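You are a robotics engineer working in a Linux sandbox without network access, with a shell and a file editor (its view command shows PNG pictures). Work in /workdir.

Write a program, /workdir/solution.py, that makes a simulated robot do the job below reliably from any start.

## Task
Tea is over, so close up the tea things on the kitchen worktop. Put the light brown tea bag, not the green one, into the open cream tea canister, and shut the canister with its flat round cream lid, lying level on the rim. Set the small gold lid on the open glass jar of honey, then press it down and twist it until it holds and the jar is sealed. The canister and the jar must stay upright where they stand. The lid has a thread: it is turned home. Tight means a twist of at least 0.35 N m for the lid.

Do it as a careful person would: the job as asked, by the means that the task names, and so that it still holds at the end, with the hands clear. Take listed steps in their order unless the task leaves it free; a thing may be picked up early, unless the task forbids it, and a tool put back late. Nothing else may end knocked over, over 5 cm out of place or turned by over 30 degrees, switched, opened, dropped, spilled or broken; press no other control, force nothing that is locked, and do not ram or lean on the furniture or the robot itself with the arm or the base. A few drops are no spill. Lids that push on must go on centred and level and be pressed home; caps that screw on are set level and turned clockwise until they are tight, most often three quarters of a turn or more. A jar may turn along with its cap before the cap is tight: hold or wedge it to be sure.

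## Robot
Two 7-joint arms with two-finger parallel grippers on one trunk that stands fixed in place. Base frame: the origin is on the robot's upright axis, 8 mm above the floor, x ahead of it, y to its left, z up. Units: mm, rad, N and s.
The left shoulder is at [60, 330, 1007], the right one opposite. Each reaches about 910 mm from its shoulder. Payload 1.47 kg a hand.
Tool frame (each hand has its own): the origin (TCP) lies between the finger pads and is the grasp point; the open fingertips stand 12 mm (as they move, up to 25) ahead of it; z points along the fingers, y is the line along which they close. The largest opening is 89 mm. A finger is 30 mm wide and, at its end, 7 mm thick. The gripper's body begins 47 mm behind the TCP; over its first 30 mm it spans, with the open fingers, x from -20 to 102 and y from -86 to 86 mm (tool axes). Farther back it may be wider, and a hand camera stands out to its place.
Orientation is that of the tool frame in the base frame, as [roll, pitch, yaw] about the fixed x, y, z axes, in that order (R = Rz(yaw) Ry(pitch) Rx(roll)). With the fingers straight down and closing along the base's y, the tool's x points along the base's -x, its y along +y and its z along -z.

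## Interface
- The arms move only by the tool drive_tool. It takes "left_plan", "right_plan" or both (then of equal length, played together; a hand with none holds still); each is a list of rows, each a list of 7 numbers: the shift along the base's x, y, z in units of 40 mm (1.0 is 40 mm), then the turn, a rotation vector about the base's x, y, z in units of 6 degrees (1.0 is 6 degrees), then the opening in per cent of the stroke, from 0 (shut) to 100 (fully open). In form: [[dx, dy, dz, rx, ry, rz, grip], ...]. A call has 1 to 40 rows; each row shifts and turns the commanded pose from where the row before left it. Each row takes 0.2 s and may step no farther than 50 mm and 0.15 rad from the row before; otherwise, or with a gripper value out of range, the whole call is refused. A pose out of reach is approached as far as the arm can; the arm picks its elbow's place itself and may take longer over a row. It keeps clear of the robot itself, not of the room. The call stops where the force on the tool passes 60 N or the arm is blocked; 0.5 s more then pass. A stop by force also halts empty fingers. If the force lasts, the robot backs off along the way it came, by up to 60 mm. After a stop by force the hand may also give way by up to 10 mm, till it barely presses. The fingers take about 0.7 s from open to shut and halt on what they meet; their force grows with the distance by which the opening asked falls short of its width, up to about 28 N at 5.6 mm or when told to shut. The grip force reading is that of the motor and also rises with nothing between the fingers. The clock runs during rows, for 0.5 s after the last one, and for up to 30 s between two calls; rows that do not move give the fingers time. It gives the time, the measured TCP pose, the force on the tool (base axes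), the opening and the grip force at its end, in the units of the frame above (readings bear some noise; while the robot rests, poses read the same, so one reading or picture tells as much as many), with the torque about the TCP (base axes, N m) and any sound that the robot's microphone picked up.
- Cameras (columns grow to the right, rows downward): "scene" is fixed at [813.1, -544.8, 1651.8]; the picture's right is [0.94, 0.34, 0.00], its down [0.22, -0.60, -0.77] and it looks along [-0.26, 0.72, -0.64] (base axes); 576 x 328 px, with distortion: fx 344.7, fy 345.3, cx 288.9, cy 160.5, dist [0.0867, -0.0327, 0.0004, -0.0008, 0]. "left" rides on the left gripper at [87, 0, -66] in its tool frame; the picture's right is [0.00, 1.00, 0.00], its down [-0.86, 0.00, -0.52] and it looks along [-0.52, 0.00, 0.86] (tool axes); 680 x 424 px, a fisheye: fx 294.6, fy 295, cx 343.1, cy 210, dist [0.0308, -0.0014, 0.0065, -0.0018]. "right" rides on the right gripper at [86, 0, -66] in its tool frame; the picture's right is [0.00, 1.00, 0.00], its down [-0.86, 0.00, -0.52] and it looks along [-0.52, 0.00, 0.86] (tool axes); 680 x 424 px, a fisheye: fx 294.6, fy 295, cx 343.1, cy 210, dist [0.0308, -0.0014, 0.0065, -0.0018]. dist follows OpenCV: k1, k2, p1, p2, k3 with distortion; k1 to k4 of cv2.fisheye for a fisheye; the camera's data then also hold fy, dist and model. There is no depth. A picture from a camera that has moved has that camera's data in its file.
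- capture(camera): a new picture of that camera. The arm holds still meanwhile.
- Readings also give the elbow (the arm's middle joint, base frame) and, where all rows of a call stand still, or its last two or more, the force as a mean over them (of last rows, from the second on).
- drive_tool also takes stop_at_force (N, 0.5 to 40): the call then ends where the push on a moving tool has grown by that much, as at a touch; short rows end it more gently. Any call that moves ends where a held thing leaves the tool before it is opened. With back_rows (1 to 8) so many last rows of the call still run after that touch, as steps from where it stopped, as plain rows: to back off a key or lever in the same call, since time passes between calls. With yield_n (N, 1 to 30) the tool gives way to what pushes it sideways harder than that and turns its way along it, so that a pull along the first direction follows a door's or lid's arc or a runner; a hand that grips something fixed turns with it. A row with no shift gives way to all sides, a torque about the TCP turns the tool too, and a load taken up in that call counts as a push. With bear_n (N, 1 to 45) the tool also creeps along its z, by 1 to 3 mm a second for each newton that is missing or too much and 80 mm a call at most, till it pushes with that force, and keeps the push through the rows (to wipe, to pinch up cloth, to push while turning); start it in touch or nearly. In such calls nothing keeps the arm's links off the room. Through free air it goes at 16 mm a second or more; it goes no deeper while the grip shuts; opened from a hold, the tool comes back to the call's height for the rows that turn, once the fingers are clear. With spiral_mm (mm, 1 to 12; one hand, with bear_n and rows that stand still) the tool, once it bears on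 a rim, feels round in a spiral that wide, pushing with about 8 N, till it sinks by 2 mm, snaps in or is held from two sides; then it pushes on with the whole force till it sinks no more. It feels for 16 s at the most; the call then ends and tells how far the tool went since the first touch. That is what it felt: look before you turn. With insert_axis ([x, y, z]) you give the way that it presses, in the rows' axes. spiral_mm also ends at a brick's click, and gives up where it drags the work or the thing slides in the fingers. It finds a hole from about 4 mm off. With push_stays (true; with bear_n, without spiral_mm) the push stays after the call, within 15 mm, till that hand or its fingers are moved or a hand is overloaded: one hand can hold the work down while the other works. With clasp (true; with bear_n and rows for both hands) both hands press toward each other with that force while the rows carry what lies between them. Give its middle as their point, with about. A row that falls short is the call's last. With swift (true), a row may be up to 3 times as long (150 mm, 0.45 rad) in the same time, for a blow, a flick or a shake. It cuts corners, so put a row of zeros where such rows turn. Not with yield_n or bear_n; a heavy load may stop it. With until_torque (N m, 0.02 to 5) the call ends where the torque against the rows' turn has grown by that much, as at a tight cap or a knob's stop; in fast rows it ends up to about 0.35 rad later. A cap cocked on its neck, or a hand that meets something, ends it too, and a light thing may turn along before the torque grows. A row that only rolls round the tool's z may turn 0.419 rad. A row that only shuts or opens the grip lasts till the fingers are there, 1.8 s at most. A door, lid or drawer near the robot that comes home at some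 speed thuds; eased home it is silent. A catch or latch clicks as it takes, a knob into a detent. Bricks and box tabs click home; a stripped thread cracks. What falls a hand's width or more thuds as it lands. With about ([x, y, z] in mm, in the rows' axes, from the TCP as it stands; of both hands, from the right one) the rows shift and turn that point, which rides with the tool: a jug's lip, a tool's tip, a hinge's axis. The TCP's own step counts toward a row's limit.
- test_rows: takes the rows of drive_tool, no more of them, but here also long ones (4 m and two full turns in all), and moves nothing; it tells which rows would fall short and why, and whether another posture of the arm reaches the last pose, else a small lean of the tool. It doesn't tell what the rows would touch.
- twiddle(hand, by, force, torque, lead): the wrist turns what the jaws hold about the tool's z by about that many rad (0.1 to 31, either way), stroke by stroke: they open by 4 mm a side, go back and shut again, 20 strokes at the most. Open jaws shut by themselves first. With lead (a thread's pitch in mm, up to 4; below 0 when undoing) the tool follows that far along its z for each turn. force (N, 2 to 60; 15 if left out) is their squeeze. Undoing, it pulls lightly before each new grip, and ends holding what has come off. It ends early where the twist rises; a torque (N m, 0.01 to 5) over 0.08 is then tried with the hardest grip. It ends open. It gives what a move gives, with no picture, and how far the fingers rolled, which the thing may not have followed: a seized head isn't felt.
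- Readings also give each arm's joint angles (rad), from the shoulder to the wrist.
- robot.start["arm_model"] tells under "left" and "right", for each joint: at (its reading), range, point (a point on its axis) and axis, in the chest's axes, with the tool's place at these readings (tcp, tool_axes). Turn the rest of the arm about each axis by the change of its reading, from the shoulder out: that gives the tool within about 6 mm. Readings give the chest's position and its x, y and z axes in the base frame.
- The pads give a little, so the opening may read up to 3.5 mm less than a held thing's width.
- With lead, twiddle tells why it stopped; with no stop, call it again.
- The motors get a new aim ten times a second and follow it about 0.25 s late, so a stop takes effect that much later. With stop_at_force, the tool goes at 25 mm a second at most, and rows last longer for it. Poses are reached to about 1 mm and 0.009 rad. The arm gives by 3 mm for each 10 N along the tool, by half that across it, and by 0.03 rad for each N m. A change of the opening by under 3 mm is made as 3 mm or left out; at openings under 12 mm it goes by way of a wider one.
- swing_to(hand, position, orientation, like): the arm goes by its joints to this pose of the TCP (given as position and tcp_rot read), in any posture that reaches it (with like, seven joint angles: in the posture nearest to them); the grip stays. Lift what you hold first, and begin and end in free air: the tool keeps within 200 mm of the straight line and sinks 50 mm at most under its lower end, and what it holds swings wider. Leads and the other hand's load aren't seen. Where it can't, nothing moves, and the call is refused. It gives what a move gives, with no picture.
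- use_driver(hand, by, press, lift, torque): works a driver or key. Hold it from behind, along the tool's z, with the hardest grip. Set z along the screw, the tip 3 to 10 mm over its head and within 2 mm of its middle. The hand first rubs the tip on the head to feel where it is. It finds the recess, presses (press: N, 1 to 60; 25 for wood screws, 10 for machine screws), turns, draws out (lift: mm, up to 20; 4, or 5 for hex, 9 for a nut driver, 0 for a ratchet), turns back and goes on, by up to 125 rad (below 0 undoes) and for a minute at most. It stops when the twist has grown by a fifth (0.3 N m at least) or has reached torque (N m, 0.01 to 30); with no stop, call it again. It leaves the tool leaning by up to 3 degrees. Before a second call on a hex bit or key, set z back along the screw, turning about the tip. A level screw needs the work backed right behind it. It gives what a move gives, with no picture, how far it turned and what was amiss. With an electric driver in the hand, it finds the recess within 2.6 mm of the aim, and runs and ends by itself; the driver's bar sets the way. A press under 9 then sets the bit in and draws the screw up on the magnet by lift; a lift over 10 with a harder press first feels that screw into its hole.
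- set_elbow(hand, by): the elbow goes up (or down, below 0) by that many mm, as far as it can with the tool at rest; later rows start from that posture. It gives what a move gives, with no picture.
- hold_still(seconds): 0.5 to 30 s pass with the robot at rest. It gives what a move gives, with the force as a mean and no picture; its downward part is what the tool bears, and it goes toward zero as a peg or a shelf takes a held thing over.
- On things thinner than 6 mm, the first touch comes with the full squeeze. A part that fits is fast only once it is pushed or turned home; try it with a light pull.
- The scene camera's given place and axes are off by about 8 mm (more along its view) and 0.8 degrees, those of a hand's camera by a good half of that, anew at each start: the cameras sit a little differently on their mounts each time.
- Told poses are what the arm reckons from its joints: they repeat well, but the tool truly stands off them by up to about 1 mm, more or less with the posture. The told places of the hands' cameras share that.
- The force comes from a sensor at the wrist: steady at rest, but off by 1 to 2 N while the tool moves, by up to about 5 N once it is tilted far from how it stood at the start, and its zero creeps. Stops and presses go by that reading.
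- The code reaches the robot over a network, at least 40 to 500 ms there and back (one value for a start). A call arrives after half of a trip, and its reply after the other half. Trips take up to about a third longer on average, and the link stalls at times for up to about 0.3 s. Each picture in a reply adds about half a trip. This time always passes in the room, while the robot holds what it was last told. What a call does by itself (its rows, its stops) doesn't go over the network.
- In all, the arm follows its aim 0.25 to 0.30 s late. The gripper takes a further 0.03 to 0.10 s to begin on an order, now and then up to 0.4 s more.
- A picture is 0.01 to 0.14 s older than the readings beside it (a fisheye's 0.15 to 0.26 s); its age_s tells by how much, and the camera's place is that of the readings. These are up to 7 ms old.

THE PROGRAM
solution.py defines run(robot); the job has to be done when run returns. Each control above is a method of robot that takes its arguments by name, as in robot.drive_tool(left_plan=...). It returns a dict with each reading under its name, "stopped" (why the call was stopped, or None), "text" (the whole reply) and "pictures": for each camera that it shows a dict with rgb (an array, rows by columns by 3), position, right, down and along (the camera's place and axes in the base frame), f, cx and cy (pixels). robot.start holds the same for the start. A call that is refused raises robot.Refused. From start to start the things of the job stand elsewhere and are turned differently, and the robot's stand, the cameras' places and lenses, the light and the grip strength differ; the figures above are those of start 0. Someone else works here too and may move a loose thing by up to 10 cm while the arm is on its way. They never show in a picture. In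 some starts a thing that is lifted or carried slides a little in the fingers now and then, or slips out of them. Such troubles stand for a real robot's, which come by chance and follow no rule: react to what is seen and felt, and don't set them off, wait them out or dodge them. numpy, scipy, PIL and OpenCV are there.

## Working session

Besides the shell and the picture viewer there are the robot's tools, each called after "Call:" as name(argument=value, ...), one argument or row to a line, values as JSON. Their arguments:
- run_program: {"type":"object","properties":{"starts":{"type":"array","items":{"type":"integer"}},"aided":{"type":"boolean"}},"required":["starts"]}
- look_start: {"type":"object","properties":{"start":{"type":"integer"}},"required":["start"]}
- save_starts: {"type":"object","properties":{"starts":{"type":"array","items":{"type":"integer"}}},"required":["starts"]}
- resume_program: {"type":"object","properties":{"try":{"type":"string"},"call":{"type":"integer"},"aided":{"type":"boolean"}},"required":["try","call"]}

Start 0 reads:
t: 0.0
left_position: [263.2, 183.2, 1296.6]
left_tcp_rot: [-3.14, -0.002, -3.14]
left_ft_force: [0.0, 0.0, 0.0]
left_ft_torque: [0.0, 0.0, 0.0]
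left_opening: 89.0
left_gripper_force: 0.2
left_joint angles: [0.965, -0.44, -0.18, 1.435, -0.089, 2.14, -2.384]
left_elbow: [23.1, 400.0, 1294.1]
right_position: [380.7, -92.9, 1233.2]
right_tcp_rot: [-3.14, 0.0, 3.14]
right_ft_force: [0.0, 0.0, 0.0]
right_ft_torque: [0.0, 0.0, 0.0]
right_opening: 89.0
right_gripper_force: 0.1
right_joint angles: [0.663, -0.113, -0.023, 1.382, -0.003, 1.874, -2.501]
right_elbow: [76.0, -319.1, 1303.9]
chest position: [-0.1, -0.0, 1007.1]
chest axes: [[1.0, 0.0, 0.0], [0.0, 1.0, 0.0], [0.0, 0.0, 1.0]]
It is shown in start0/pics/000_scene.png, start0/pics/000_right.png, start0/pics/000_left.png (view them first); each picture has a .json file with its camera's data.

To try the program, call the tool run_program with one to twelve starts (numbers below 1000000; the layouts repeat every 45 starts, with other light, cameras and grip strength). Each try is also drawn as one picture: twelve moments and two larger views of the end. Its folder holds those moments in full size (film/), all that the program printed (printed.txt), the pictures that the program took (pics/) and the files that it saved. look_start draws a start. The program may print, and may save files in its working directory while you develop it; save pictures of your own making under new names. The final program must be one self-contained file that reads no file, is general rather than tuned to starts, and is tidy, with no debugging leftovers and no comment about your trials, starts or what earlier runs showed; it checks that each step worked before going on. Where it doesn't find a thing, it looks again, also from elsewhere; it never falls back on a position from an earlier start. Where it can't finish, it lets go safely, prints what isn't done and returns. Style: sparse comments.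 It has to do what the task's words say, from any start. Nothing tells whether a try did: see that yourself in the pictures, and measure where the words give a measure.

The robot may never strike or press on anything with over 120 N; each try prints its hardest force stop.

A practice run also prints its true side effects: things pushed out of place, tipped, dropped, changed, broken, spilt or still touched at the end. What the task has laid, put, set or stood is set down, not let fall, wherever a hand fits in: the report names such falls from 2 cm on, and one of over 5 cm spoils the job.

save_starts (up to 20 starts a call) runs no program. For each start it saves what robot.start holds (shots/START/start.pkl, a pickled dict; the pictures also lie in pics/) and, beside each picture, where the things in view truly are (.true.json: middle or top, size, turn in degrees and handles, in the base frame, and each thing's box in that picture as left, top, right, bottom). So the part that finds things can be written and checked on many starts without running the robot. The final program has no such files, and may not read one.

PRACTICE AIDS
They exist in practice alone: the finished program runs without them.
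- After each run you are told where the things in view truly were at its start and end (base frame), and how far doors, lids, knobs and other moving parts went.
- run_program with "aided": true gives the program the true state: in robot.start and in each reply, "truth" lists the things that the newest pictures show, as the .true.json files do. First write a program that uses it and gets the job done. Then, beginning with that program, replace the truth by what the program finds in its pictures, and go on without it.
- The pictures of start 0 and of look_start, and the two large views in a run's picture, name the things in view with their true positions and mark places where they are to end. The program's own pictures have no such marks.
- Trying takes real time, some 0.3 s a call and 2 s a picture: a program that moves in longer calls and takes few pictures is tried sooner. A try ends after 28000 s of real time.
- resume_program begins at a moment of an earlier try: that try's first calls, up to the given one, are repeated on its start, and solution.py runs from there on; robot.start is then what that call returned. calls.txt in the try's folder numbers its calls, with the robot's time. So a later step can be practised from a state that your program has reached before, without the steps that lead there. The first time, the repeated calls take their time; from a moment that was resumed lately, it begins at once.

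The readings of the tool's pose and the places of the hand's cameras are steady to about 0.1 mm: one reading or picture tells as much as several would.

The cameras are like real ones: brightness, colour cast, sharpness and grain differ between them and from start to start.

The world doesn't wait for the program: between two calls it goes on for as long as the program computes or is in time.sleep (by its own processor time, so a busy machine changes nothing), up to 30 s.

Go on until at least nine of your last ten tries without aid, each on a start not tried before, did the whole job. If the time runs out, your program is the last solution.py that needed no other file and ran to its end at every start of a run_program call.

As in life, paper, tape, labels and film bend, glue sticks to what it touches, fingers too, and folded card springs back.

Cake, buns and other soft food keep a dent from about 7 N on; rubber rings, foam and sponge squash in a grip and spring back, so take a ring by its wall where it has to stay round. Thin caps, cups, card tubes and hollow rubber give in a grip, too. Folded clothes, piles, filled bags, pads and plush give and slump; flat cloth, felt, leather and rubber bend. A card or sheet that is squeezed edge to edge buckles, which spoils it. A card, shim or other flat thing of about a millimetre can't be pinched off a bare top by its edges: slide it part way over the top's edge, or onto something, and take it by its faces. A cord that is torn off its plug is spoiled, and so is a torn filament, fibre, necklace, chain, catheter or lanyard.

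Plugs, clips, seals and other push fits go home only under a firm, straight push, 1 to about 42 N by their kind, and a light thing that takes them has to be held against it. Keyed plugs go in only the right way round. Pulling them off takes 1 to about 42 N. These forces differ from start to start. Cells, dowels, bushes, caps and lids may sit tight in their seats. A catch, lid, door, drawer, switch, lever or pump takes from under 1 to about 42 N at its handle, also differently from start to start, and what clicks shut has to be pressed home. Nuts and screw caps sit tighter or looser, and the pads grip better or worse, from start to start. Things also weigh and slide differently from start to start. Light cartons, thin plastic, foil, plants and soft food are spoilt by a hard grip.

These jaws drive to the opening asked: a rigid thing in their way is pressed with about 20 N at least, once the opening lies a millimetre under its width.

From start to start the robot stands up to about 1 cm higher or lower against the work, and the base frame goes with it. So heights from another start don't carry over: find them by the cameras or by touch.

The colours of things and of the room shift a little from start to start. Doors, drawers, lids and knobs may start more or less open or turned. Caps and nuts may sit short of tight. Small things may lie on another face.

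```bash
cd /workdir && ls -laR . | head -50 && cat start0/pics/*.json && nproc && free -g && python3 -c "import cv2,sys,scipy,numpy;print(cv2.__version__,sys.version,scipy.__version__,numpy.__version__)"
```

```text
.:
total 16
drwxr-xr-x  4 agent agent 4096 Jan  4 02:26 .
drwxr-xr-x 22 root  root  4096 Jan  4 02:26 ..
drwxr-xr-x  2 agent agent 4096 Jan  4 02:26 pics
drwxr-xr-x  3 agent agent 4096 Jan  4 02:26 start0

./pics:
total 8
drwxr-xr-x 2 agent agent 4096 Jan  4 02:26 .
drwxr-xr-x 4 agent agent 4096 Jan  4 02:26 ..

./start0:
total 12
drwxr-xr-x 3 agent agent 4096 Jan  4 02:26 .
drwxr-xr-x 4 agent agent 4096 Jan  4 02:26 ..
drwxr-xr-x 2 agent agent 4096 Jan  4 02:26 pics

./start0/pics:
total 1096
drwxr-xr-x 2 agent agent   4096 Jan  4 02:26 .
drwxr-xr-x 3 agent agent   4096 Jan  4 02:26 ..
-rw-r--r-- 1 agent agent    271 Jan  1  1970 000_left.json
-rw-r--r-- 1 agent agent 392036 Jan  1  1970 000_left.png
-rw-r--r-- 1 agent agent    267 Jan  1  1970 000_right.json
-rw-r--r-- 1 agent agent 376604 Jan  1  1970 000_right.png
-rw-r--r-- 1 agent agent    275 Jan  1  1970 000_scene.json
-rw-r--r-- 1 agent agent 331531 Jan  1  1970 000_scene.png
{"position": [177.4, 183.1, 1364.0], "right": [-0.0026, 1.0, -0.0009], "down": [0.8558, 0.0027, 0.5172], "along": [0.5172, 0.0006, -0.8558], "f": 294.6, "cx": 343.1, "cy": 210.0, "fy": 295.0, "dist": [0.0308, -0.0014, 0.0065, -0.0018], "model": "fisheye", "age_s": 0.204}{"position": [295.3, -92.7, 1299.0], "right": [0.0, 1.0, -0.0012], "down": [0.8552, 0.0006, 0.5183], "along": [0.5183, -0.001, -0.8551], "f": 294.6, "cx": 343.1, "cy": 210.0, "fy": 295.0, "dist": [0.0308, -0.0014, 0.0065, -0.0018], "model": "fisheye", "age_s": 0.221}{"position": [813.1, -544.8, 1651.8], "right": [0.9402, 0.3407, 0.0], "down": [0.2175, -0.6003, -0.7696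], "along": [-0.2622, 0.7236, -0.6385], "f": 344.7, "cx": 288.9, "cy": 160.5, "fy": 345.3, "dist": [0.0867, -0.0327, 0.0004, -0.0008, 0], "model": "radial", "age_s": 0.101}2
               total        used        free      shared  buff/cache   available
Mem:               3           0           3           0           0           3
Swap:              0           0           0
4.12.0 3.13.15 (main, Aug  5 2026, 12:25:43) [GCC 15.3.0] 1.16.1 2.3.5
```

View /workdir/start0/pics/000_scene.png

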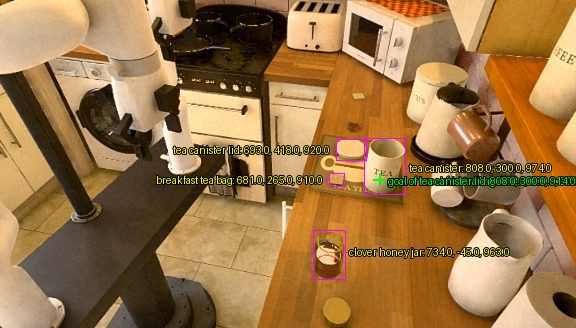

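View /workdir/start0/pics/000_right.png

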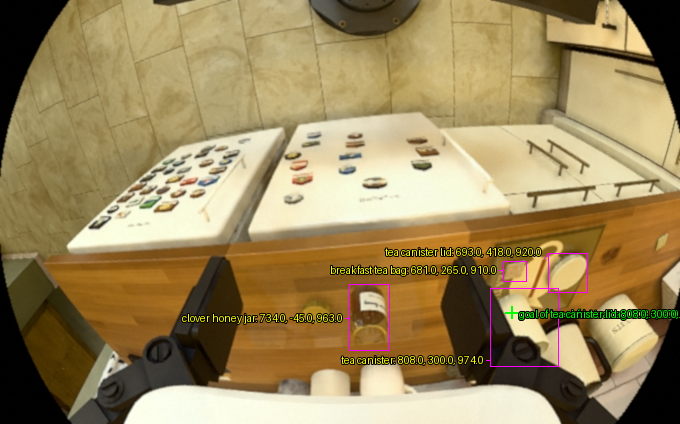

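View /workdir/start0/pics/000_left.png

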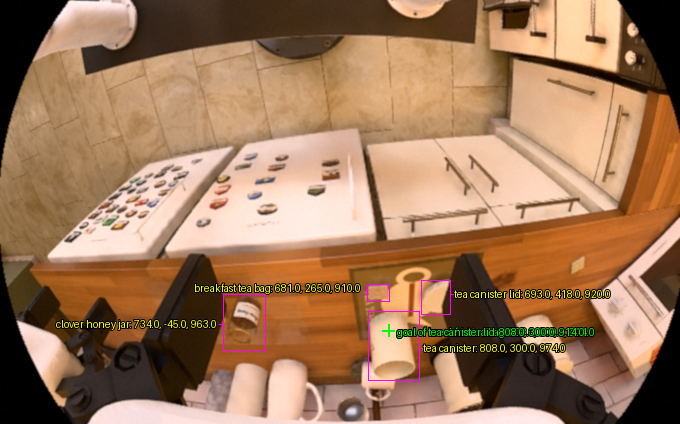

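Call:
save_starts(
  starts=[0,1,2,3,4,5,6,7,8,9,10,11,12,13,14,15,16,17,18,19],
)

```text
shots/0: start.pkl, pics/000_scene.true.json, pics/000_right.true.json, pics/000_left.true.json
shots/1: start.pkl, pics/000_scene.true.json, pics/000_right.true.json, pics/000_left.true.json
shots/2: start.pkl, pics/000_scene.true.json, pics/000_right.true.json, pics/000_left.true.json
shots/3: start.pkl, pics/000_scene.true.json, pics/000_right.true.json, pics/000_left.true.json
shots/4: start.pkl, pics/000_scene.true.json, pics/000_right.true.json, pics/000_left.true.json
shots/5: start.pkl, pics/000_scene.true.json, pics/000_right.true.json, pics/000_left.true.json
shots/6: start.pkl, pics/000_scene.true.json, pics/000_right.true.json, pics/000_left.true.json
shots/7: start.pkl, pics/000_scene.true.json, pics/000_right.true.json, pics/000_left.true.json
shots/8: start.pkl, pics/000_scene.true.json, pics/000_right.true.json, pics/000_left.true.json
shots/9: start.pkl, pics/000_scene.true.json, pics/000_right.true.json, pics/000_left.true.json
shots/10: start.pkl, pics/000_scene.true.json, pics/000_right.true.json, pics/000_left.true.json
shots/11: start.pkl, pics/000_scene.true.json, pics/000_right.true.json, pics/000_left.true.json
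shots/12: start.pkl, pics/000_scene.true.json, pics/000_right.true.json, pics/000_left.true.json
shots/13: start.pkl, pics/000_scene.true.json, pics/000_right.true.json, pics/000_left.true.json
shots/14: start.pkl, pics/000_scene.true.json, pics/000_right.true.json, pics/000_left.true.json
shots/15: start.pkl, pics/000_scene.true.json, pics/000_right.true.json, pics/000_left.true.json
shots/16: start.pkl, pics/000_scene.true.json, pics/000_right.true.json, pics/000_left.true.json
shots/17: start.pkl, pics/000_scene.true.json, pics/000_right.true.json, pics/000_left.true.json
shots/18: start.pkl, pics/000_scene.true.json, pics/000_right.true.json, pics/000_left.true.json
shots/19: start.pkl, pics/000_scene.true.json, pics/000_right.true.json, pics/000_left.true.json
```

```bash
cd /workdir && ls shots/0 shots/0/pics && for c in scene right left; do cat shots/0/pics/000_$c.true.json; echo; done; python3 -c "
import pickle
d=pickle.load(open('shots/0/start.pkl','rb'))
for k,v in d.items():
    if k=='pictures':
        for c,p in v.items(): print(c,{a:(b if a!='rgb' else b.shape) for a,b in p.items()})
    else: print(k,repr(v))
"
```

```text
shots/0:
pics
start.pkl

shots/0/pics:
000_left.json
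000_left.png
000_left.true.json
000_right.json
000_right.png
000_right.true.json
000_scene.json
000_scene.png
000_scene.true.json
{"time_s": 0.0, "things": [{"name": "breakfast tea bag", "centre": [681.0, 265.0, 910.0], "size": [45.0, 45.0, 7.0], "yaw": 7.0, "tilt": 0, "foot_top_z": [907.0, 914.0], "box": [329, 173, 344, 186]}, {"name": "tea canister", "centre": [808.0, 300.0, 974.0], "size": [96.0, 96.0, 135.0], "yaw": 7.0, "tilt": 0, "foot_top_z": [907.0, 1042.0], "box": [364, 138, 405, 194]}, {"name": "tea canister lid", "centre": [693.0, 418.0, 920.0], "size": [100.0, 100.0, 26.0], "yaw": 7.0, "tilt": 0, "foot_top_z": [907.0, 933.0], "box": [336, 139, 366, 160]}, {"name": "clover honey jar", "centre": [734.0, -45.0, 963.0], "size": [68.0, 68.0, 113.0], "yaw": -123.0, "tilt": 0, "foot_top_z": [907.0, 1020.0], "box": [313, 230, 345, 279]}]}
{"time_s": 0.0, "things": [{"name": "breakfast tea bag", "centre": [681.0, 265.0, 910.0], "size": [45.0, 45.0, 7.0], "yaw": 7.0, "tilt": 0, "foot_top_z": [907.0, 914.0], "box": [503, 261, 526, 281]}, {"name": "tea canister", "centre": [808.0, 300.0, 974.0], "size": [96.0, 96.0, 135.0], "yaw": 7.0, "tilt": 0, "foot_top_z": [907.0, 1042.0], "box": [490, 288, 558, 366]}, {"name": "tea canister lid", "centre": [693.0, 418.0, 920.0], "size": [100.0, 100.0, 26.0], "yaw": 7.0, "tilt": 0, "foot_top_z": [907.0, 933.0], "box": [548, 253, 587, 292]}, {"name": "clover honey jar", "centre": [734.0, -45.0, 963.0], "size": [68.0, 68.0, 113.0], "yaw": -123.0, "tilt": 0, "foot_top_z": [907.0, 1020.0], "box": [349, 284, 389, 350]}]}
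{"time_s": 0.0, "things": [{"name": "breakfast tea bag", "centre": [681.0, 265.0, 910.0], "size": [45.0, 45.0, 7.0], "yaw": 7.0, "tilt": 0, "foot_top_z": [907.0, 914.0], "box": [367, 284, 389, 301]}, {"name": "tea canister", "centre": [808.0, 300.0, 974.0], "size": [96.0, 96.0, 135.0], "yaw": 7.0, "tilt": 0, "foot_top_z": [907.0, 1042.0], "box": [368, 311, 419, 380]}, {"name": "tea canister lid", "centre": [693.0, 418.0, 920.0], "size": [100.0, 100.0, 26.0], "yaw": 7.0, "tilt": 0, "foot_top_z": [907.0, 933.0], "box": [421, 280, 450, 314]}, {"name": "clover honey jar", "centre": [734.0, -45.0, 963.0], "size": [68.0, 68.0, 113.0], "yaw": -123.0, "tilt": 0, "foot_top_z": [907.0, 1020.0], "box": [223, 294, 265, 350]}]}
stopped None
text 't: 0.0\nleft_position: [263.2, 183.2, 1296.6]\nleft_tcp_rot: [-3.14, -0.002, -3.14]\nleft_ft_force: [0.0, 0.0, 0.0]\nleft_ft_torque: [0.0, 0.0, 0.0]\nleft_opening: 89.0\nleft_gripper_force: 0.2\nleft_joint angles: [0.965, -0.44, -0.18, 1.435, -0.089, 2.14, -2.384]\nleft_elbow: [23.1, 400.0, 1294.1]\nright_position: [380.7, -92.9, 1233.2]\nright_tcp_rot: [-3.14, 0.0, 3.14]\nright_ft_force: [0.0, 0.0, 0.0]\nright_ft_torque: [0.0, 0.0, 0.0]\nright_opening: 89.0\nright_gripper_force: 0.1\nright_joint angles: [0.663, -0.113, -0.023, 1.382, -0.003, 1.874, -2.501]\nright_elbow: [76.0, -319.1, 1303.9]\nchest position: [-0.1, -0.0, 1007.1]\nchest axes: [[1.0, 0.0, 0.0], [0.0, 1.0, 0.0], [0.0, 0.0, 1.0]]'
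t 0.0
left_position [263.2, 183.2, 1296.6]
left_tcp_rot [-3.14, -0.002, -3.14]
left_ft_force [0.0, 0.0, 0.0]
left_ft_torque [0.0, 0.0, 0.0]
left_opening 89.0
left_gripper_force 0.2
left_joint angles [0.965, -0.44, -0.18, 1.435, -0.089, 2.14, -2.384]
left_elbow [23.1, 400.0, 1294.1]
right_position [380.7, -92.9, 1233.2]
right_tcp_rot [-3.14, 0.0, 3.14]
right_ft_force [0.0, 0.0, 0.0]
right_ft_torque [0.0, 0.0, 0.0]
right_opening 89.0
right_gripper_force 0.1
right_joint angles [0.663, -0.113, -0.023, 1.382, -0.003, 1.874, -2.501]
right_elbow [76.0, -319.1, 1303.9]
chest position [-0.1, -0.0, 1007.1]
chest axes [[1.0, 0.0, 0.0], [0.0, 1.0, 0.0], [0.0, 0.0, 1.0]]
scene {'position': array([ 813.1, -544.8, 1651.8]), 'right': array([0.9402, 0.3407, 0.    ]), 'down': array([ 0.2175, -0.6003, -0.7696]), 'along': array([-0.2622,  0.7236, -0.6385]), 'f': 344.7, 'cx': 288.9, 'cy': 160.5, 'fy': 345.3, 'dist': array([ 0.0867, -0.0327,  0.0004, -0.0008,  0.    ]), 'model': 'radial', 'age_s': 0.101, 'rgb': (328, 576, 3)}
right {'position': array([ 295.3,  -92.7, 1299. ]), 'right': array([ 0.    ,  1.    , -0.0012]), 'down': array([8.552e-01, 6.000e-04, 5.183e-01]), 'along': array([ 0.5183, -0.001 , -0.8551]), 'f': 294.6, 'cx': 343.1, 'cy': 210.0, 'fy': 295.0, 'dist': array([ 0.0308, -0.0014,  0.0065, -0.0018]), 'model': 'fisheye', 'age_s': 0.221, 'rgb': (424, 680, 3)}
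left {'position': array([ 177.4,  183.1, 1364. ]), 'right': array([-2.6e-03,  1.0e+00, -9.0e-04]), 'down': array([0.8558, 0.0027, 0.5172]), 'along': array([ 5.172e-01,  6.000e-04, -8.558e-01]), 'f': 294.6, 'cx': 343.1, 'cy': 210.0, 'fy': 295.0, 'dist': array([ 0.0308, -0.0014,  0.0065, -0.0018]), 'model': 'fisheye', 'age_s': 0.204, 'rgb': (424, 680, 3)}
arm_model {'left': {'at': [0.96552, -0.44, -0.17907, 1.43379, -0.08866, 2.13977, -2.38482], 'range': [[-3.05433, 3.05433], [-2.02458, 2.05949], [-3.05433, 3.05433], [-0.05236, 3.15905], [-3.05433, 3.05433], [-1.65806, 3.10669], [-3.05433, 3.05433]], 'point': [[60.0, 330.0, 0.0], [60.0, 330.0, 0.0], [-11.0, 432.6, 265.1], [23.3, 399.5, 287.1], [208.0, 235.5, 536.6], [208.0, 235.5, 536.6], [263.3, 183.3, 439.6]], 'axis': [[0.0, 0.0, -1.0], [0.8223, 0.569, 0.0], [0.2424, -0.3503, -0.9047], [0.7174, 0.6925, -0.0759], [-0.6139, 0.577, -0.5387], [0.6855, 0.7281, -0.0013], [0.0009, 0.001, 1.0]], 'slides': [False, False, False, False, False, False, False], 'tcp': [263.1, 183.1, 289.8], 'tool_axes': [[-1.0, -0.0016, 0.0009], [-0.0016, 1.0, -0.001], [-0.0009, -0.001, -1.0]]}, 'right': {'at': [0.66305, -0.1131, -0.02304, 1.38143, -0.00384, 1.87396, -2.50141], 'range': [[-3.05433, 3.05433], [-2.02458, 2.05949], [-3.05433, 3.05433], [-0.05236, 3.15905], [-3.05433, 3.05433], [-1.65806, 3.10669], [-3.05433, 3.05433]], 'point': [[60.0, -330.0, 0.0], [60.0, -330.0, 0.0], [33.9, -350.4, 291.1], [75.8, -319.2, 297.1], [319.8, -138.1, 473.0], [319.8, -138.1, 473.0], [380.8, -92.8, 376.0]], 'axis': [[0.0, 0.0, 1.0], [-0.6156, 0.7881, 0.0], [-0.089, -0.0695, 0.9936], [-0.5974, 0.802, 0.0026], [0.766, 0.5696, 0.2978], [-0.5965, 0.8026, -0.001], [0.0, -0.0012, -1.0]], 'slides': [False, False, False, False, False, False, False], 'tcp': [380.8, -93.0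, 226.2], 'tool_axes': [[-1.0, 0.0012, 0.0], [0.0012, 1.0, -0.0012], [0.0, -0.0012, -1.0]]}}
```

Call:
save_starts(
  starts=[20,21,22,23,24,25,26,27,28,29,30,31,32,33,34,35,36,37,38,39],
)

```text
shots/20: start.pkl, pics/000_scene.true.json, pics/000_right.true.json, pics/000_left.true.json
shots/21: start.pkl, pics/000_scene.true.json, pics/000_right.true.json, pics/000_left.true.json
shots/22: start.pkl, pics/000_scene.true.json, pics/000_right.true.json, pics/000_left.true.json
shots/23: start.pkl, pics/000_scene.true.json, pics/000_right.true.json, pics/000_left.true.json
shots/24: start.pkl, pics/000_scene.true.json, pics/000_right.true.json, pics/000_left.true.json
shots/25: start.pkl, pics/000_scene.true.json, pics/000_right.true.json, pics/000_left.true.json
shots/26: start.pkl, pics/000_scene.true.json, pics/000_right.true.json, pics/000_left.true.json
shots/27: start.pkl, pics/000_scene.true.json, pics/000_right.true.json, pics/000_left.true.json
shots/28: start.pkl, pics/000_scene.true.json, pics/000_right.true.json, pics/000_left.true.json
shots/29: start.pkl, pics/000_scene.true.json, pics/000_right.true.json, pics/000_left.true.json
shots/30: start.pkl, pics/000_scene.true.json, pics/000_right.true.json, pics/000_left.true.json
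shots/31: start.pkl, pics/000_scene.true.json, pics/000_right.true.json, pics/000_left.true.json
shots/32: start.pkl, pics/000_scene.true.json, pics/000_right.true.json, pics/000_left.true.json
shots/33: start.pkl, pics/000_scene.true.json, pics/000_right.true.json, pics/000_left.true.json
shots/34: start.pkl, pics/000_scene.true.json, pics/000_right.true.json, pics/000_left.true.json
shots/35: start.pkl, pics/000_scene.true.json, pics/000_right.true.json, pics/000_left.true.json
shots/36: start.pkl, pics/000_scene.true.json, pics/000_right.true.json, pics/000_left.true.json
shots/37: start.pkl, pics/000_scene.true.json, pics/000_right.true.json, pics/000_left.true.json
shots/38: start.pkl, pics/000_scene.true.json, pics/000_right.true.json, pics/000_left.true.json
shots/39: start.pkl, pics/000_scene.true.json, pics/000_right.true.json, pics/000_left.true.json
```

Call:
save_starts(
  starts=[40,41,42,43,44,45,46,47,48,49,50,51,52,53,54,55,56,57,58,59],
)

```text
shots/40: start.pkl, pics/000_scene.true.json, pics/000_right.true.json, pics/000_left.true.json
shots/41: start.pkl, pics/000_scene.true.json, pics/000_right.true.json, pics/000_left.true.json
shots/42: start.pkl, pics/000_scene.true.json, pics/000_right.true.json, pics/000_left.true.json
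shots/43: start.pkl, pics/000_scene.true.json, pics/000_right.true.json, pics/000_left.true.json
shots/44: start.pkl, pics/000_scene.true.json, pics/000_right.true.json, pics/000_left.true.json
shots/45: start.pkl, pics/000_scene.true.json, pics/000_right.true.json, pics/000_left.true.json
shots/46: start.pkl, pics/000_scene.true.json, pics/000_right.true.json, pics/000_left.true.json
shots/47: start.pkl, pics/000_scene.true.json, pics/000_right.true.json, pics/000_left.true.json
shots/48: start.pkl, pics/000_scene.true.json, pics/000_right.true.json, pics/000_left.true.json
shots/49: start.pkl, pics/000_scene.true.json, pics/000_right.true.json, pics/000_left.true.json
shots/50: start.pkl, pics/000_scene.true.json, pics/000_right.true.json, pics/000_left.true.json
shots/51: start.pkl, pics/000_scene.true.json, pics/000_right.true.json, pics/000_left.true.json
shots/52: start.pkl, pics/000_scene.true.json, pics/000_right.true.json, pics/000_left.true.json
shots/53: start.pkl, pics/000_scene.true.json, pics/000_right.true.json, pics/000_left.true.json
shots/54: start.pkl, pics/000_scene.true.json, pics/000_right.true.json, pics/000_left.true.json
shots/55: start.pkl, pics/000_scene.true.json, pics/000_right.true.json, pics/000_left.true.json
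shots/56: start.pkl, pics/000_scene.true.json, pics/000_right.true.json, pics/000_left.true.json
shots/57: start.pkl, pics/000_scene.true.json, pics/000_right.true.json, pics/000_left.true.json
shots/58: start.pkl, pics/000_scene.true.json, pics/000_right.true.json, pics/000_left.true.json
shots/59: start.pkl, pics/000_scene.true.json, pics/000_right.true.json, pics/000_left.true.json
```

```bash
cd /workdir && mkdir -p dev && cat > dev/lst.py <<'E'
import pickle,json,glob
for s in range(60):
    d=pickle.load(open(f'shots/{s}/start.pkl','rb'))
    T={}
    for c in ['scene','left','right']:
        for t in json.load(open(f'shots/{s}/pics/000_{c}.true.json'))['things']: T[t['name']]=t
    print(s,' | '.join(f"{k[-9:]} {[int(x) for x in t['centre']]} {int(t['yaw'])}" + (f" {t['size']}" if s<0 else '') for k,t in sorted(T.items())), [int(x) for x in d['pictures']['scene']['position']])
    #print('    ',[t['size'] for k,t in sorted(T.items())],d['left_position'],d['right_position'])
E
python3 dev/lst.py; sed -i 's/#print/print/' dev/lst.py; python3 dev/lst.py | grep '^  ' | head -30
```

```text
0 t tea bag [681, 265, 910] 7 | honey jar [734, -45, 963] -123 |  canister [808, 300, 974] 7 | ister lid [693, 418, 920] 7 [813, -544, 1651]
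1 t tea bag [616, -384, 914] -50 | honey jar [504, -610, 967] 161 | ass board [348, -687, 908] -50 | lid [327, -692, 918] -50 |  canister [715, -470, 978] -50 | ister lid [750, -310, 924] -50 [1062, 55, 1606]
2 t tea bag [670, 242, 921] 3 | honey jar [697, 23, 974] -70 |  canister [799, 268, 985] 3 | ister lid [692, 393, 931] 3 [569, -580, 1692]
3 t tea bag [701, 197, 917] -1 | honey jar [649, -53, 970] 82 |  canister [831, 215, 981] -1 | ister lid [733, 347, 927] -1 [802, -529, 1758]
4 t tea bag [638, 115, 909] -2 | honey jar [735, -198, 962] -52 |  canister [768, 131, 973] -2 | ister lid [673, 264, 919] -2 [727, 667, 1633]
5 t tea bag [735, 125, 916] -5 | honey jar [761, -197, 969] -45 |  canister [866, 132, 980] -5 | ister lid [779, 271, 926] -5 [743, 741, 1594]
6 t tea bag [644, 131, 928] 4 | honey jar [660, -177, 981] -32 |  canister [772, 160, 992] 4 | ister lid [663, 283, 937] 4 [661, 642, 1716]
7 t tea bag [676, 275, 925] 4 | honey jar [677, 48, 978] -59 |  canister [804, 304, 989] 4 | ister lid [695, 427, 934] 4 [383, -512, 1714]
8 t tea bag [685, 237, 910] 5 | honey jar [772, -65, 963] -85 |  canister [813, 268, 974] 5 | ister lid [702, 389, 920] 5 [912, -362, 1800]
9 t tea bag [664, 177, 912] 2 | honey jar [732, -47, 965] -59 |  canister [793, 202, 976] 2 | ister lid [688, 328, 921] 2 [928, -325, 1835]
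10 t tea bag [672, 112, 924] -5 | honey jar [723, -118, 977] -72 |  canister [804, 120, 988] -5 | ister lid [716, 259, 933] -5 [251, -663, 1588]
11 t tea bag [687, 150, 924] 2 | honey jar [677, -168, 977] -108 |  canister [816, 175, 988] 2 | ister lid [710, 301, 933] 2 [887, -447, 1805]
12 t tea bag [720, 161, 919] 0 | honey jar [748, -90, 972] -78 |  canister [850, 181, 983] 0 | ister lid [750, 311, 928] 0 [1030, -365, 1796]
13 t tea bag [684, 182, 913] -1 | honey jar [713, -41, 966] -58 |  canister [815, 201, 977] -1 | ister lid [716, 332, 922] -1 [987, -281, 1838]
14 t tea bag [673, 191, 909] 3 | honey jar [722, -78, 962] -70 |  canister [802, 218, 973] 3 | ister lid [695, 342, 918] 3 [681, 714, 1688]
15 t tea bag [712, 151, 911] 2 | honey jar [761, -163, 964] -56 |  canister [841, 175, 975] 2 | ister lid [737, 302, 920] 2 [980, -299, 1846]
16 t tea bag [599, 8, 919] -4 | honey jar [612, -221, 972] -108 |  canister [730, 18, 983] -4 | ister lid [640, 155, 929] -4 [642, -574, 1832]
17 t tea bag [673, 247, 927] 3 | honey jar [651, -131, 980] -62 |  canister [802, 274, 991] 3 | ister lid [696, 399, 936] 3 [446, -892, 1817]
18 t tea bag [665, 73, 910] -5 | honey jar [688, -251, 963] 122 |  canister [796, 82, 974] -5 | ister lid [707, 220, 920] -5 [806, 658, 1578]
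19 t tea bag [603, 173, 914] 4 | honey jar [586, -181, 967] -117 |  canister [731, 202, 978] 4 | ister lid [623, 325, 923] 4 [114, -798, 1868]
20 t tea bag [633, 57, 926] -6 | honey jar [584, -185, 979] -139 |  canister [765, 64, 990] -6 | ister lid [678, 203, 935] -6 [608, 901, 1886]
21 t tea bag [569, 130, 922] 124 | honey jar [795, -92, 975] -79 |  canister [741, 160, 986] 6 | ister lid [627, 278, 932] 6 [1060, -35, 1825]
22 t tea bag [709, 185, 918] -4 | honey jar [724, -139, 971] -65 |  canister [840, 197, 982] -4 | ister lid [749, 333, 927] -4 [1025, -302, 1820]
23 t tea bag [678, 266, 909] 6 | honey jar [834, -41, 962] -38 |  canister [805, 300, 973] 6 | ister lid [692, 418, 918] 6 [1028, -249, 1785]
24 t tea bag [715, 214, 912] 7 | honey jar [824, -81, 965] -32 |  canister [842, 249, 976] 7 | ister lid [728, 366, 921] 7 [1100, -28, 1850]
25 t tea bag [695, 104, 920] -3 | honey jar [646, -119, 973] -84 |  canister [826, 118, 984] -3 | ister lid [732, 252, 929] -3 [791, -723, 1593]
26 t tea bag [568, 139, 924] -122 | honey jar [557, -242, 977] -43 |  canister [743, 89, 988] -6 | ister lid [658, 229, 933] -6 [214, -556, 1724]
27 t tea bag [691, -9, 926] -5 | honey jar [664, -289, 979] -1 |  canister [823, -1, 990] -5 | ister lid [735, 138, 935] -5 [514, -743, 1731]
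28 t tea bag [578, 126, 916] 171 | honey jar [598, -280, 969] -90 |  canister [766, 121, 980] 0 | ister lid [665, 251, 926] 0 [670, -580, 1763]
29 t tea bag [662, 125, 917] -2 | honey jar [725, -200, 970] -53 |  canister [793, 140, 981] -2 | ister lid [699, 274, 926] -2 [724, -639, 1681]
30 t tea bag [680, 115, 909] -7 | honey jar [781, -200, 962] -61 |  canister [812, 119, 973] -7 | ister lid [727, 260, 918] -7 [564, -682, 1664]
31 t tea bag [722, 198, 917] 6 | honey jar [897, -97, 970] -105 |  canister [849, 231, 981] 6 | ister lid [737, 351, 927] 6 [905, -387, 1827]
32 t tea bag [683, 225, 924] 3 | honey jar [678, -95, 977] -146 |  canister [812, 251, 988] 3 | ister lid [706, 376, 934] 3 [801, -404, 1836]
33 t tea bag [657, 200, 910] 5 | honey jar [857, -121, 963] -94 |  canister [785, 231, 974] 5 | ister lid [674, 352, 920] 5 [1095, -198, 1767]
34 t tea bag [621, 138, 927] -35 | honey jar [795, -145, 980] -30 |  canister [802, 174, 991] 6 | ister lid [689, 292, 937] 6 [697, 715, 1640]
35 t tea bag [626, 37, 913] -2 | honey jar [752, -249, 966] -66 |  canister [756, 52, 977] -2 | ister lid [661, 186, 923] -2 [628, -557, 1829]
36 t tea bag [709, 238, 927] 1 | honey jar [683, -4, 980] -113 |  canister [839, 261, 991] 1 | ister lid [735, 389, 937] 1 [612, -422, 1865]
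37 t tea bag [578, -369, 919] -47 | honey jar [496, -667, 972] -79 |  canister [681, -450, 983] -47 | ister lid [708, -288, 928] -47 [1120, 39, 2050]
38 t tea bag [591, 180, 924] 4 | honey jar [647, -111, 977] -96 |  canister [720, 209, 988] 4 | ister lid [610, 332, 933] 4 [613, 682, 1721]
39 t tea bag [671, 145, 912] -2 | honey jar [672, -184, 965] -75 |  canister [802, 161, 976] -2 | ister lid [706, 294, 922] -2 [609, -502, 1826]
40 t tea bag [683, 239, 923] 4 | honey jar [808, -39, 976] -117 |  canister [811, 269, 987] 4 | ister lid [702, 391, 932] 4 [1037, -272, 1794]
41 t tea bag [742, 140, 919] -6 | honey jar [711, -143, 972] -126 |  canister [874, 146, 983] -6 | ister lid [789, 286, 929] -6 [863, -460, 1839]
42 t tea bag [676, 303, 923] 7 | honey jar [686, 50, 976] -137 |  canister [802, 339, 987] 7 | ister lid [687, 456, 933] 7 [469, 1034, 1634]
43 t tea bag [687, 133, 925] -1 | honey jar [658, -156, 978] -92 |  canister [817, 152, 989] -1 | ister lid [719, 283, 934] -1 [680, -927, 1917]
44 t tea bag [732, 242, 918] -1 | honey jar [767, -24, 971] -66 |  canister [863, 260, 982] -1 | ister lid [765, 391, 927] -1 [714, 700, 1804]
45 t tea bag [681, 265, 910] 7 | honey jar [734, -45, 963] -123 |  canister [808, 300, 974] 7 | ister lid [693, 418, 920] 7 [750, -345, 1858]
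46 t tea bag [615, -384, 914] -50 | honey jar [504, -610, 967] 160 |  canister [715, -470, 978] -50 | ister lid [750, -310, 924] -50 [421, -881, 1871]
47 t tea bag [670, 242, 921] 3 | honey jar [697, 23, 974] -70 |  canister [799, 268, 985] 3 | ister lid [692, 393, 931] 3 [664, -650, 1585]
48 t tea bag [701, 197, 917] -1 | honey jar [649, -53, 970] 82 |  canister [831, 215, 981] -1 | ister lid [733, 347, 927] -1 [501, -594, 1712]
49 t tea bag [638, 115, 909] -2 | honey jar [735, -198, 962] -52 |  canister [768, 131, 973] -2 | ister lid [673, 264, 919] -2 [62, 805, 1892]
50 t tea bag [735, 125, 916] -5 | honey jar [761, -197, 969] -45 |  canister [866, 132, 980] -5 | ister lid [779, 271, 926] -5 [970, -407, 1824]
51 t tea bag [644, 131, 928] 4 | honey jar [660, -177, 981] -32 |  canister [772, 160, 992] 4 | ister lid [663, 283, 937] 4 [506, -482, 1842]
52 t tea bag [676, 275, 925] 4 | honey jar [677, 48, 978] -59 |  canister [804, 304, 989] 4 | ister lid [695, 427, 934] 4 [312, 855, 1589]
53 t tea bag [685, 237, 910] 5 | honey jar [772, -65, 963] -85 |  canister [813, 268, 974] 5 | ister lid [702, 389, 920] 5 [553, -620, 1671]
54 t tea bag [664, 177, 912] 2 | honey jar [732, -47, 965] -59 |  canister [793, 202, 976] 2 | ister lid [688, 328, 921] 2 [610, 790, 1595]
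55 t tea bag [672, 112, 924] -5 | honey jar [723, -118, 977] -72 |  canister [804, 120, 988] -5 | ister lid [716, 259, 933] -5 [694, 588, 1756]
56 t tea bag [687, 150, 924] 2 | honey jar [677, -168, 977] -108 |  canister [816, 175, 988] 2 | ister lid [710, 301, 933] 2 [353, -971, 1764]
57 t tea bag [720, 161, 919] 0 | honey jar [748, -90, 972] -78 |  canister [850, 181, 983] 0 | ister lid [750, 311, 928] 0 [613, -568, 1777]
58 t tea bag [684, 182, 913] -1 | honey jar [713, -41, 966] -58 |  canister [815, 201, 977] -1 | ister lid [716, 332, 922] -1 [669, -840, 1981]
59 t tea bag [673, 191, 909] 3 | honey jar [722, -78, 962] -71 |  canister [802, 217, 973] 3 | ister lid [696, 342, 918] 3 [707, -549, 1737]
     [[45.0, 45.0, 7.0], [68.0, 68.0, 113.0], [96.0, 96.0, 135.0], [100.0, 100.0, 26.0]] [263.2, 183.2, 1296.6] [380.7, -92.9, 1233.2]
     [[45.0, 45.0, 7.0], [68.0, 68.0, 113.0], [280.0, 420.0, 5.0], [58.0, 57.0, 15.0], [96.0, 96.0, 135.0], [100.0, 100.0, 26.0]] [318.4, -27.9, 1238.0] [353.0, -406.8, 1238.0]
     [[45.0, 45.0, 7.0], [68.0, 68.0, 113.0], [96.0, 96.0, 135.0], [100.0, 100.0, 26.0]] [308.3, 242.1, 1287.8] [313.1, -66.0, 1245.2]
     [[45.0, 45.0, 7.0], [68.0, 68.0, 113.0], [96.0, 96.0, 135.0], [100.0, 100.0, 26.0]] [274.6, 164.9, 1312.3] [300.8, -110.6, 1297.6]
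     [[45.0, 45.0, 7.0], [68.0, 68.0, 113.0], [96.0, 96.0, 135.0], [100.0, 100.0, 26.0]] [347.3, 180.7, 1233.0] [348.7, -178.6, 1263.2]
     [[45.0, 45.0, 7.0], [68.0, 68.0, 113.0], [96.0, 96.0, 135.0], [100.0, 100.0, 26.0]] [360.6, 151.7, 1239.8] [354.6, -165.6, 1240.2]
     [[45.0, 45.0, 7.0], [68.0, 68.0, 113.0], [96.0, 96.0, 135.0], [100.0, 100.0, 26.0]] [356.6, 162.5, 1251.6] [350.4, -176.5, 1251.4]
     [[45.0, 45.0, 7.0], [68.0, 68.0, 113.0], [96.0, 96.0, 135.0], [100.0, 100.0, 26.0]] [294.7, 258.3, 1276.4] [315.9, -52.6, 1248.1]
     [[45.0, 45.0, 7.0], [68.0, 68.0, 113.0], [96.0, 96.0, 135.0], [100.0, 100.0, 26.0]] [275.3, 163.7, 1309.5] [376.7, -107.5, 1233.2]
     [[45.0, 45.0, 7.0], [68.0, 68.0, 113.0], [96.0, 96.0, 135.0], [100.0, 100.0, 26.0]] [266.3, 178.0, 1303.7] [302.1, -106.8, 1271.7]
     [[45.0, 45.0, 7.0], [68.0, 68.0, 113.0], [96.0, 96.0, 135.0], [100.0, 100.0, 26.0]] [361.2, 151.5, 1246.6] [356.7, -160.4, 1248.0]
     [[45.0, 45.0, 7.0], [68.0, 68.0, 113.0], [96.0, 96.0, 135.0], [100.0, 100.0, 26.0]] [281.4, 153.5, 1279.4] [371.7, -124.8, 1246.8]
     [[45.0, 45.0, 7.0], [68.0, 68.0, 113.0], [96.0, 96.0, 135.0], [100.0, 100.0, 26.0]] [342.1, 189.4, 1242.1] [361.1, -151.0, 1242.3]
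     [[45.0, 45.0, 7.0], [68.0, 68.0, 113.0], [96.0, 96.0, 135.0], [100.0, 100.0, 26.0]] [270.2, 171.1, 1327.1] [312.6, -70.1, 1288.7]
     [[45.0, 45.0, 7.0], [68.0, 68.0, 113.0], [96.0, 96.0, 135.0], [100.0, 100.0, 26.0]] [351.0, 172.7, 1231.9] [369.1, -129.9, 1232.3]
     [[45.0, 45.0, 7.0], [68.0, 68.0, 113.0], [96.0, 96.0, 135.0], [100.0, 100.0, 26.0]] [350.1, 175.0, 1234.5] [291.2, -133.7, 1296.1]
     [[45.0, 45.0, 7.0], [68.0, 68.0, 113.0], [96.0, 96.0, 135.0], [100.0, 100.0, 26.0]] [304.4, 99.8, 1279.9] [350.0, -175.6, 1243.0]
     [[45.0, 45.0, 7.0], [68.0, 68.0, 113.0], [96.0, 96.0, 135.0], [100.0, 100.0, 26.0]] [323.7, 220.1, 1278.7] [368.7, -133.1, 1249.7]
     [[45.0, 45.0, 7.0], [68.0, 68.0, 113.0], [96.0, 96.0, 135.0], [100.0, 100.0, 26.0]] [359.8, 156.2, 1234.0] [292.6, -130.9, 1272.7]
     [[45.0, 45.0, 7.0], [68.0, 68.0, 113.0], [96.0, 96.0, 135.0], [100.0, 100.0, 26.0]] [361.6, 150.4, 1237.5] [306.9, -92.8, 1289.9]
     [[45.0, 45.0, 7.0], [68.0, 68.0, 113.0], [96.0, 96.0, 135.0], [100.0, 100.0, 26.0]] [298.6, 116.8, 1301.5] [355.7, -163.1, 1249.2]
     [[45.0, 45.0, 7.0], [68.0, 68.0, 113.0], [96.0, 96.0, 135.0], [100.0, 100.0, 26.0]] [308.7, 86.1, 1245.6] [288.2, -140.0, 1315.1]
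     [[45.0, 45.0, 7.0], [68.0, 68.0, 113.0], [96.0, 96.0, 135.0], [100.0, 100.0, 26.0]] [353.6, 168.2, 1241.6] [366.5, -137.0, 1241.3]
     [[45.0, 45.0, 7.0], [68.0, 68.0, 113.0], [96.0, 96.0, 135.0], [100.0, 100.0, 26.0]] [306.2, 244.3, 1232.6] [380.2, -93.0, 1232.4]
     [[45.0, 45.0, 7.0], [68.0, 68.0, 113.0], [96.0, 96.0, 135.0], [100.0, 100.0, 26.0]] [330.3, 210.9, 1234.7] [313.4, -65.9, 1234.9]
     [[45.0, 45.0, 7.0], [68.0, 68.0, 113.0], [96.0, 96.0, 135.0], [100.0, 100.0, 26.0]] [368.6, 132.3, 1243.1] [369.2, -129.8, 1243.2]
     [[45.0, 45.0, 7.0], [68.0, 68.0, 113.0], [96.0, 96.0, 135.0], [100.0, 100.0, 26.0]] [308.5, 85.8, 1247.4] [278.4, -157.1, 1310.6]
     [[45.0, 45.0, 7.0], [68.0, 68.0, 113.0], [96.0, 96.0, 135.0], [100.0, 100.0, 26.0]] [311.3, 74.2, 1289.4] [282.6, -150.5, 1322.9]
     [[45.0, 45.0, 7.0], [68.0, 68.0, 113.0], [96.0, 96.0, 135.0], [100.0, 100.0, 26.0]] [290.2, 135.3, 1313.0] [296.5, -121.5, 1274.8]
     [[45.0, 45.0, 7.0], [68.0, 68.0, 113.0], [96.0, 96.0, 135.0], [100.0, 100.0, 26.0]] [356.6, 161.3, 1239.8] [361.8, -151.0, 1239.8]
```

```bash
cd /workdir && cat > dev/mont.py <<'E'
import sys,cv2,numpy as np
def mont(files,cols,out,scale=1.0,labels=None):
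    ims=[cv2.imread(f) if isinstance(f,str) else f for f in files]
    ims=[cv2.resize(i,None,fx=scale,fy=scale,interpolation=cv2.INTER_CUBIC if scale>1 else cv2.INTER_AREA) for i in ims]
    h=max(i.shape[0] for i in ims);w=max(i.shape[1] for i in ims)
    rows=(len(ims)+cols-1)//cols
    M=np.zeros((rows*h,cols*w,3),np.uint8)
    for k,i in enumerate(ims):
        i=i.copy()
        if labels: cv2.putText(i,str(labels[k]),(4,16),0,0.55,(0,255,0),2)
        M[k//cols*h:k//cols*h+i.shape[0],k%cols*w:k%cols*w+i.shape[1]]=i
    cv2.imwrite(out,M)
if __name__=='__main__':
    mont(sys.argv[4:],int(sys.argv[2]),sys.argv[1],float(sys.argv[3]),[f[-28:] for f in sys.argv[4:]])
E
python3 dev/mont.py pics/m1.png 3 1 shots/{0,1,2,3,4,5,6,7,8,9,10,11}/pics/000_scene.png; python3 dev/mont.py pics/m2.png 3 1 shots/{16,19,20,21,26,27,28,31,34,37,42,46}/pics/000_scene.png; cat shots/1/pics/*.true.json
```

```text
{"time_s": 0.0, "things": [{"name": "breakfast tea bag", "centre": [616.0, -384.0, 914.0], "size": [45.0, 45.0, 7.0], "yaw": -50.0, "tilt": 0, "foot_top_z": [911.0, 918.0], "box": [154, 258, 181, 283]}, {"name": "tea canister", "centre": [715.0, -470.0, 978.0], "size": [96.0, 96.0, 135.0], "yaw": -50.0, "tilt": 0, "foot_top_z": [911.0, 1046.0], "box": [98, 277, 180, 366]}, {"name": "tea canister lid", "centre": [750.0, -310.0, 924.0], "size": [100.0, 100.0, 26.0], "yaw": -50.0, "tilt": 0, "foot_top_z": [911.0, 937.0], "box": [229, 318, 237, 335]}, {"name": "clover honey jar", "centre": [504.0, -610.0, 967.0], "size": [68.0, 68.0, 113.0], "yaw": 161.0, "tilt": 0, "foot_top_z": [911.0, 1024.0], "box": [29, 208, 85, 269]}, {"name": "lid", "centre": [327.0, -692.0, 918.0], "size": [58.0, 57.0, 15.0], "yaw": -50.0, "tilt": 0, "foot_top_z": [911.0, 926.0], "box": [8, 130, 33, 165]},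 {"name": "large glass board", "centre": [348.0, -687.0, 908.0], "size": [280.0, 420.0, 5.0], "yaw": -50.0, "tilt": 0, "foot_top_z": [906.0, 911.0], "box": [-6, 18, 137, 256]}]}{"time_s": 0.0, "things": [{"name": "breakfast tea bag", "centre": [616.0, -384.0, 914.0], "size": [45.0, 45.0, 7.0], "yaw": -50.0, "tilt": 0, "foot_top_z": [911.0, 918.0], "box": [342, 254, 376, 281]}, {"name": "tea canister", "centre": [715.0, -470.0, 978.0], "size": [96.0, 96.0, 135.0], "yaw": -50.0, "tilt": 0, "foot_top_z": [911.0, 1046.0], "box": [276, 286, 338, 376]}, {"name": "tea canister lid", "centre": [750.0, -310.0, 924.0], "size": [100.0, 100.0, 26.0], "yaw": -50.0, "tilt": 0, "foot_top_z": [911.0, 937.0], "box": [368, 300, 418, 337]}, {"name": "clover honey jar", "centre": [504.0, -610.0, 967.0], "size": [68.0, 68.0, 113.0], "yaw": 161.0, "tilt": 0, "foot_top_z": [911.0, 1024.0], "box": [177, 197, 242, 274]}, {"name": "lid", "centre": [327.0, -692.0, 918.0], "size": [58.0, 57.0, 15.0], "yaw": -50.0, "tilt": 0, "foot_top_z": [911.0, 926.0], "box": [130, 91, 172, 137]}, {"name": "large glass board", "centre": [348.0, -687.0, 908.0], "size": [280.0, 420.0, 5.0], "yaw": -50.0, "tilt": 0, "foot_top_z": [906.0, 911.0], "box": [45, -73, 322, 256]}]}{"time_s": 0.0, "things": [{"name": "breakfast tea bag", "centre": [616.0, -384.0, 914.0], "size": [45.0, 45.0, 7.0], "yaw": -50.0, "tilt": 0, "foot_top_z": [911.0, 918.0], "box": [223, 208, 242, 225]}, {"name": "tea canister", "centre": [715.0, -470.0, 978.0], "size": [96.0, 96.0, 135.0], "yaw": -50.0, "tilt": 0, "foot_top_z": [911.0, 1046.0], "box": [142, 174, 199, 246]}, {"name": "tea canister lid", "centre": [750.0, -310.0, 924.0], "size": [100.0, 100.0, 26.0], "yaw": -50.0, "tilt": 0, "foot_top_z": [911.0, 937.0], "box": [194, 246, 242, 290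]}, {"name": "clover honey jar", "centre": [504.0, -610.0, 967.0], "size": [68.0, 68.0, 113.0], "yaw": 161.0, "tilt": 0, "foot_top_z": [911.0, 1024.0], "box": [180, 125, 208, 168]}, {"name": "lid", "centre": [327.0, -692.0, 918.0], "size": [58.0, 57.0, 15.0], "yaw": -50.0, "tilt": 0, "foot_top_z": [911.0, 926.0], "box": [206, 116, 224, 129]}, {"name": "large glass board", "centre": [348.0, -687.0, 908.0], "size": [280.0, 420.0, 5.0], "yaw": -50.0, "tilt": 0, "foot_top_z": [906.0, 911.0], "box": [159, 93, 259, 174]}]}
```

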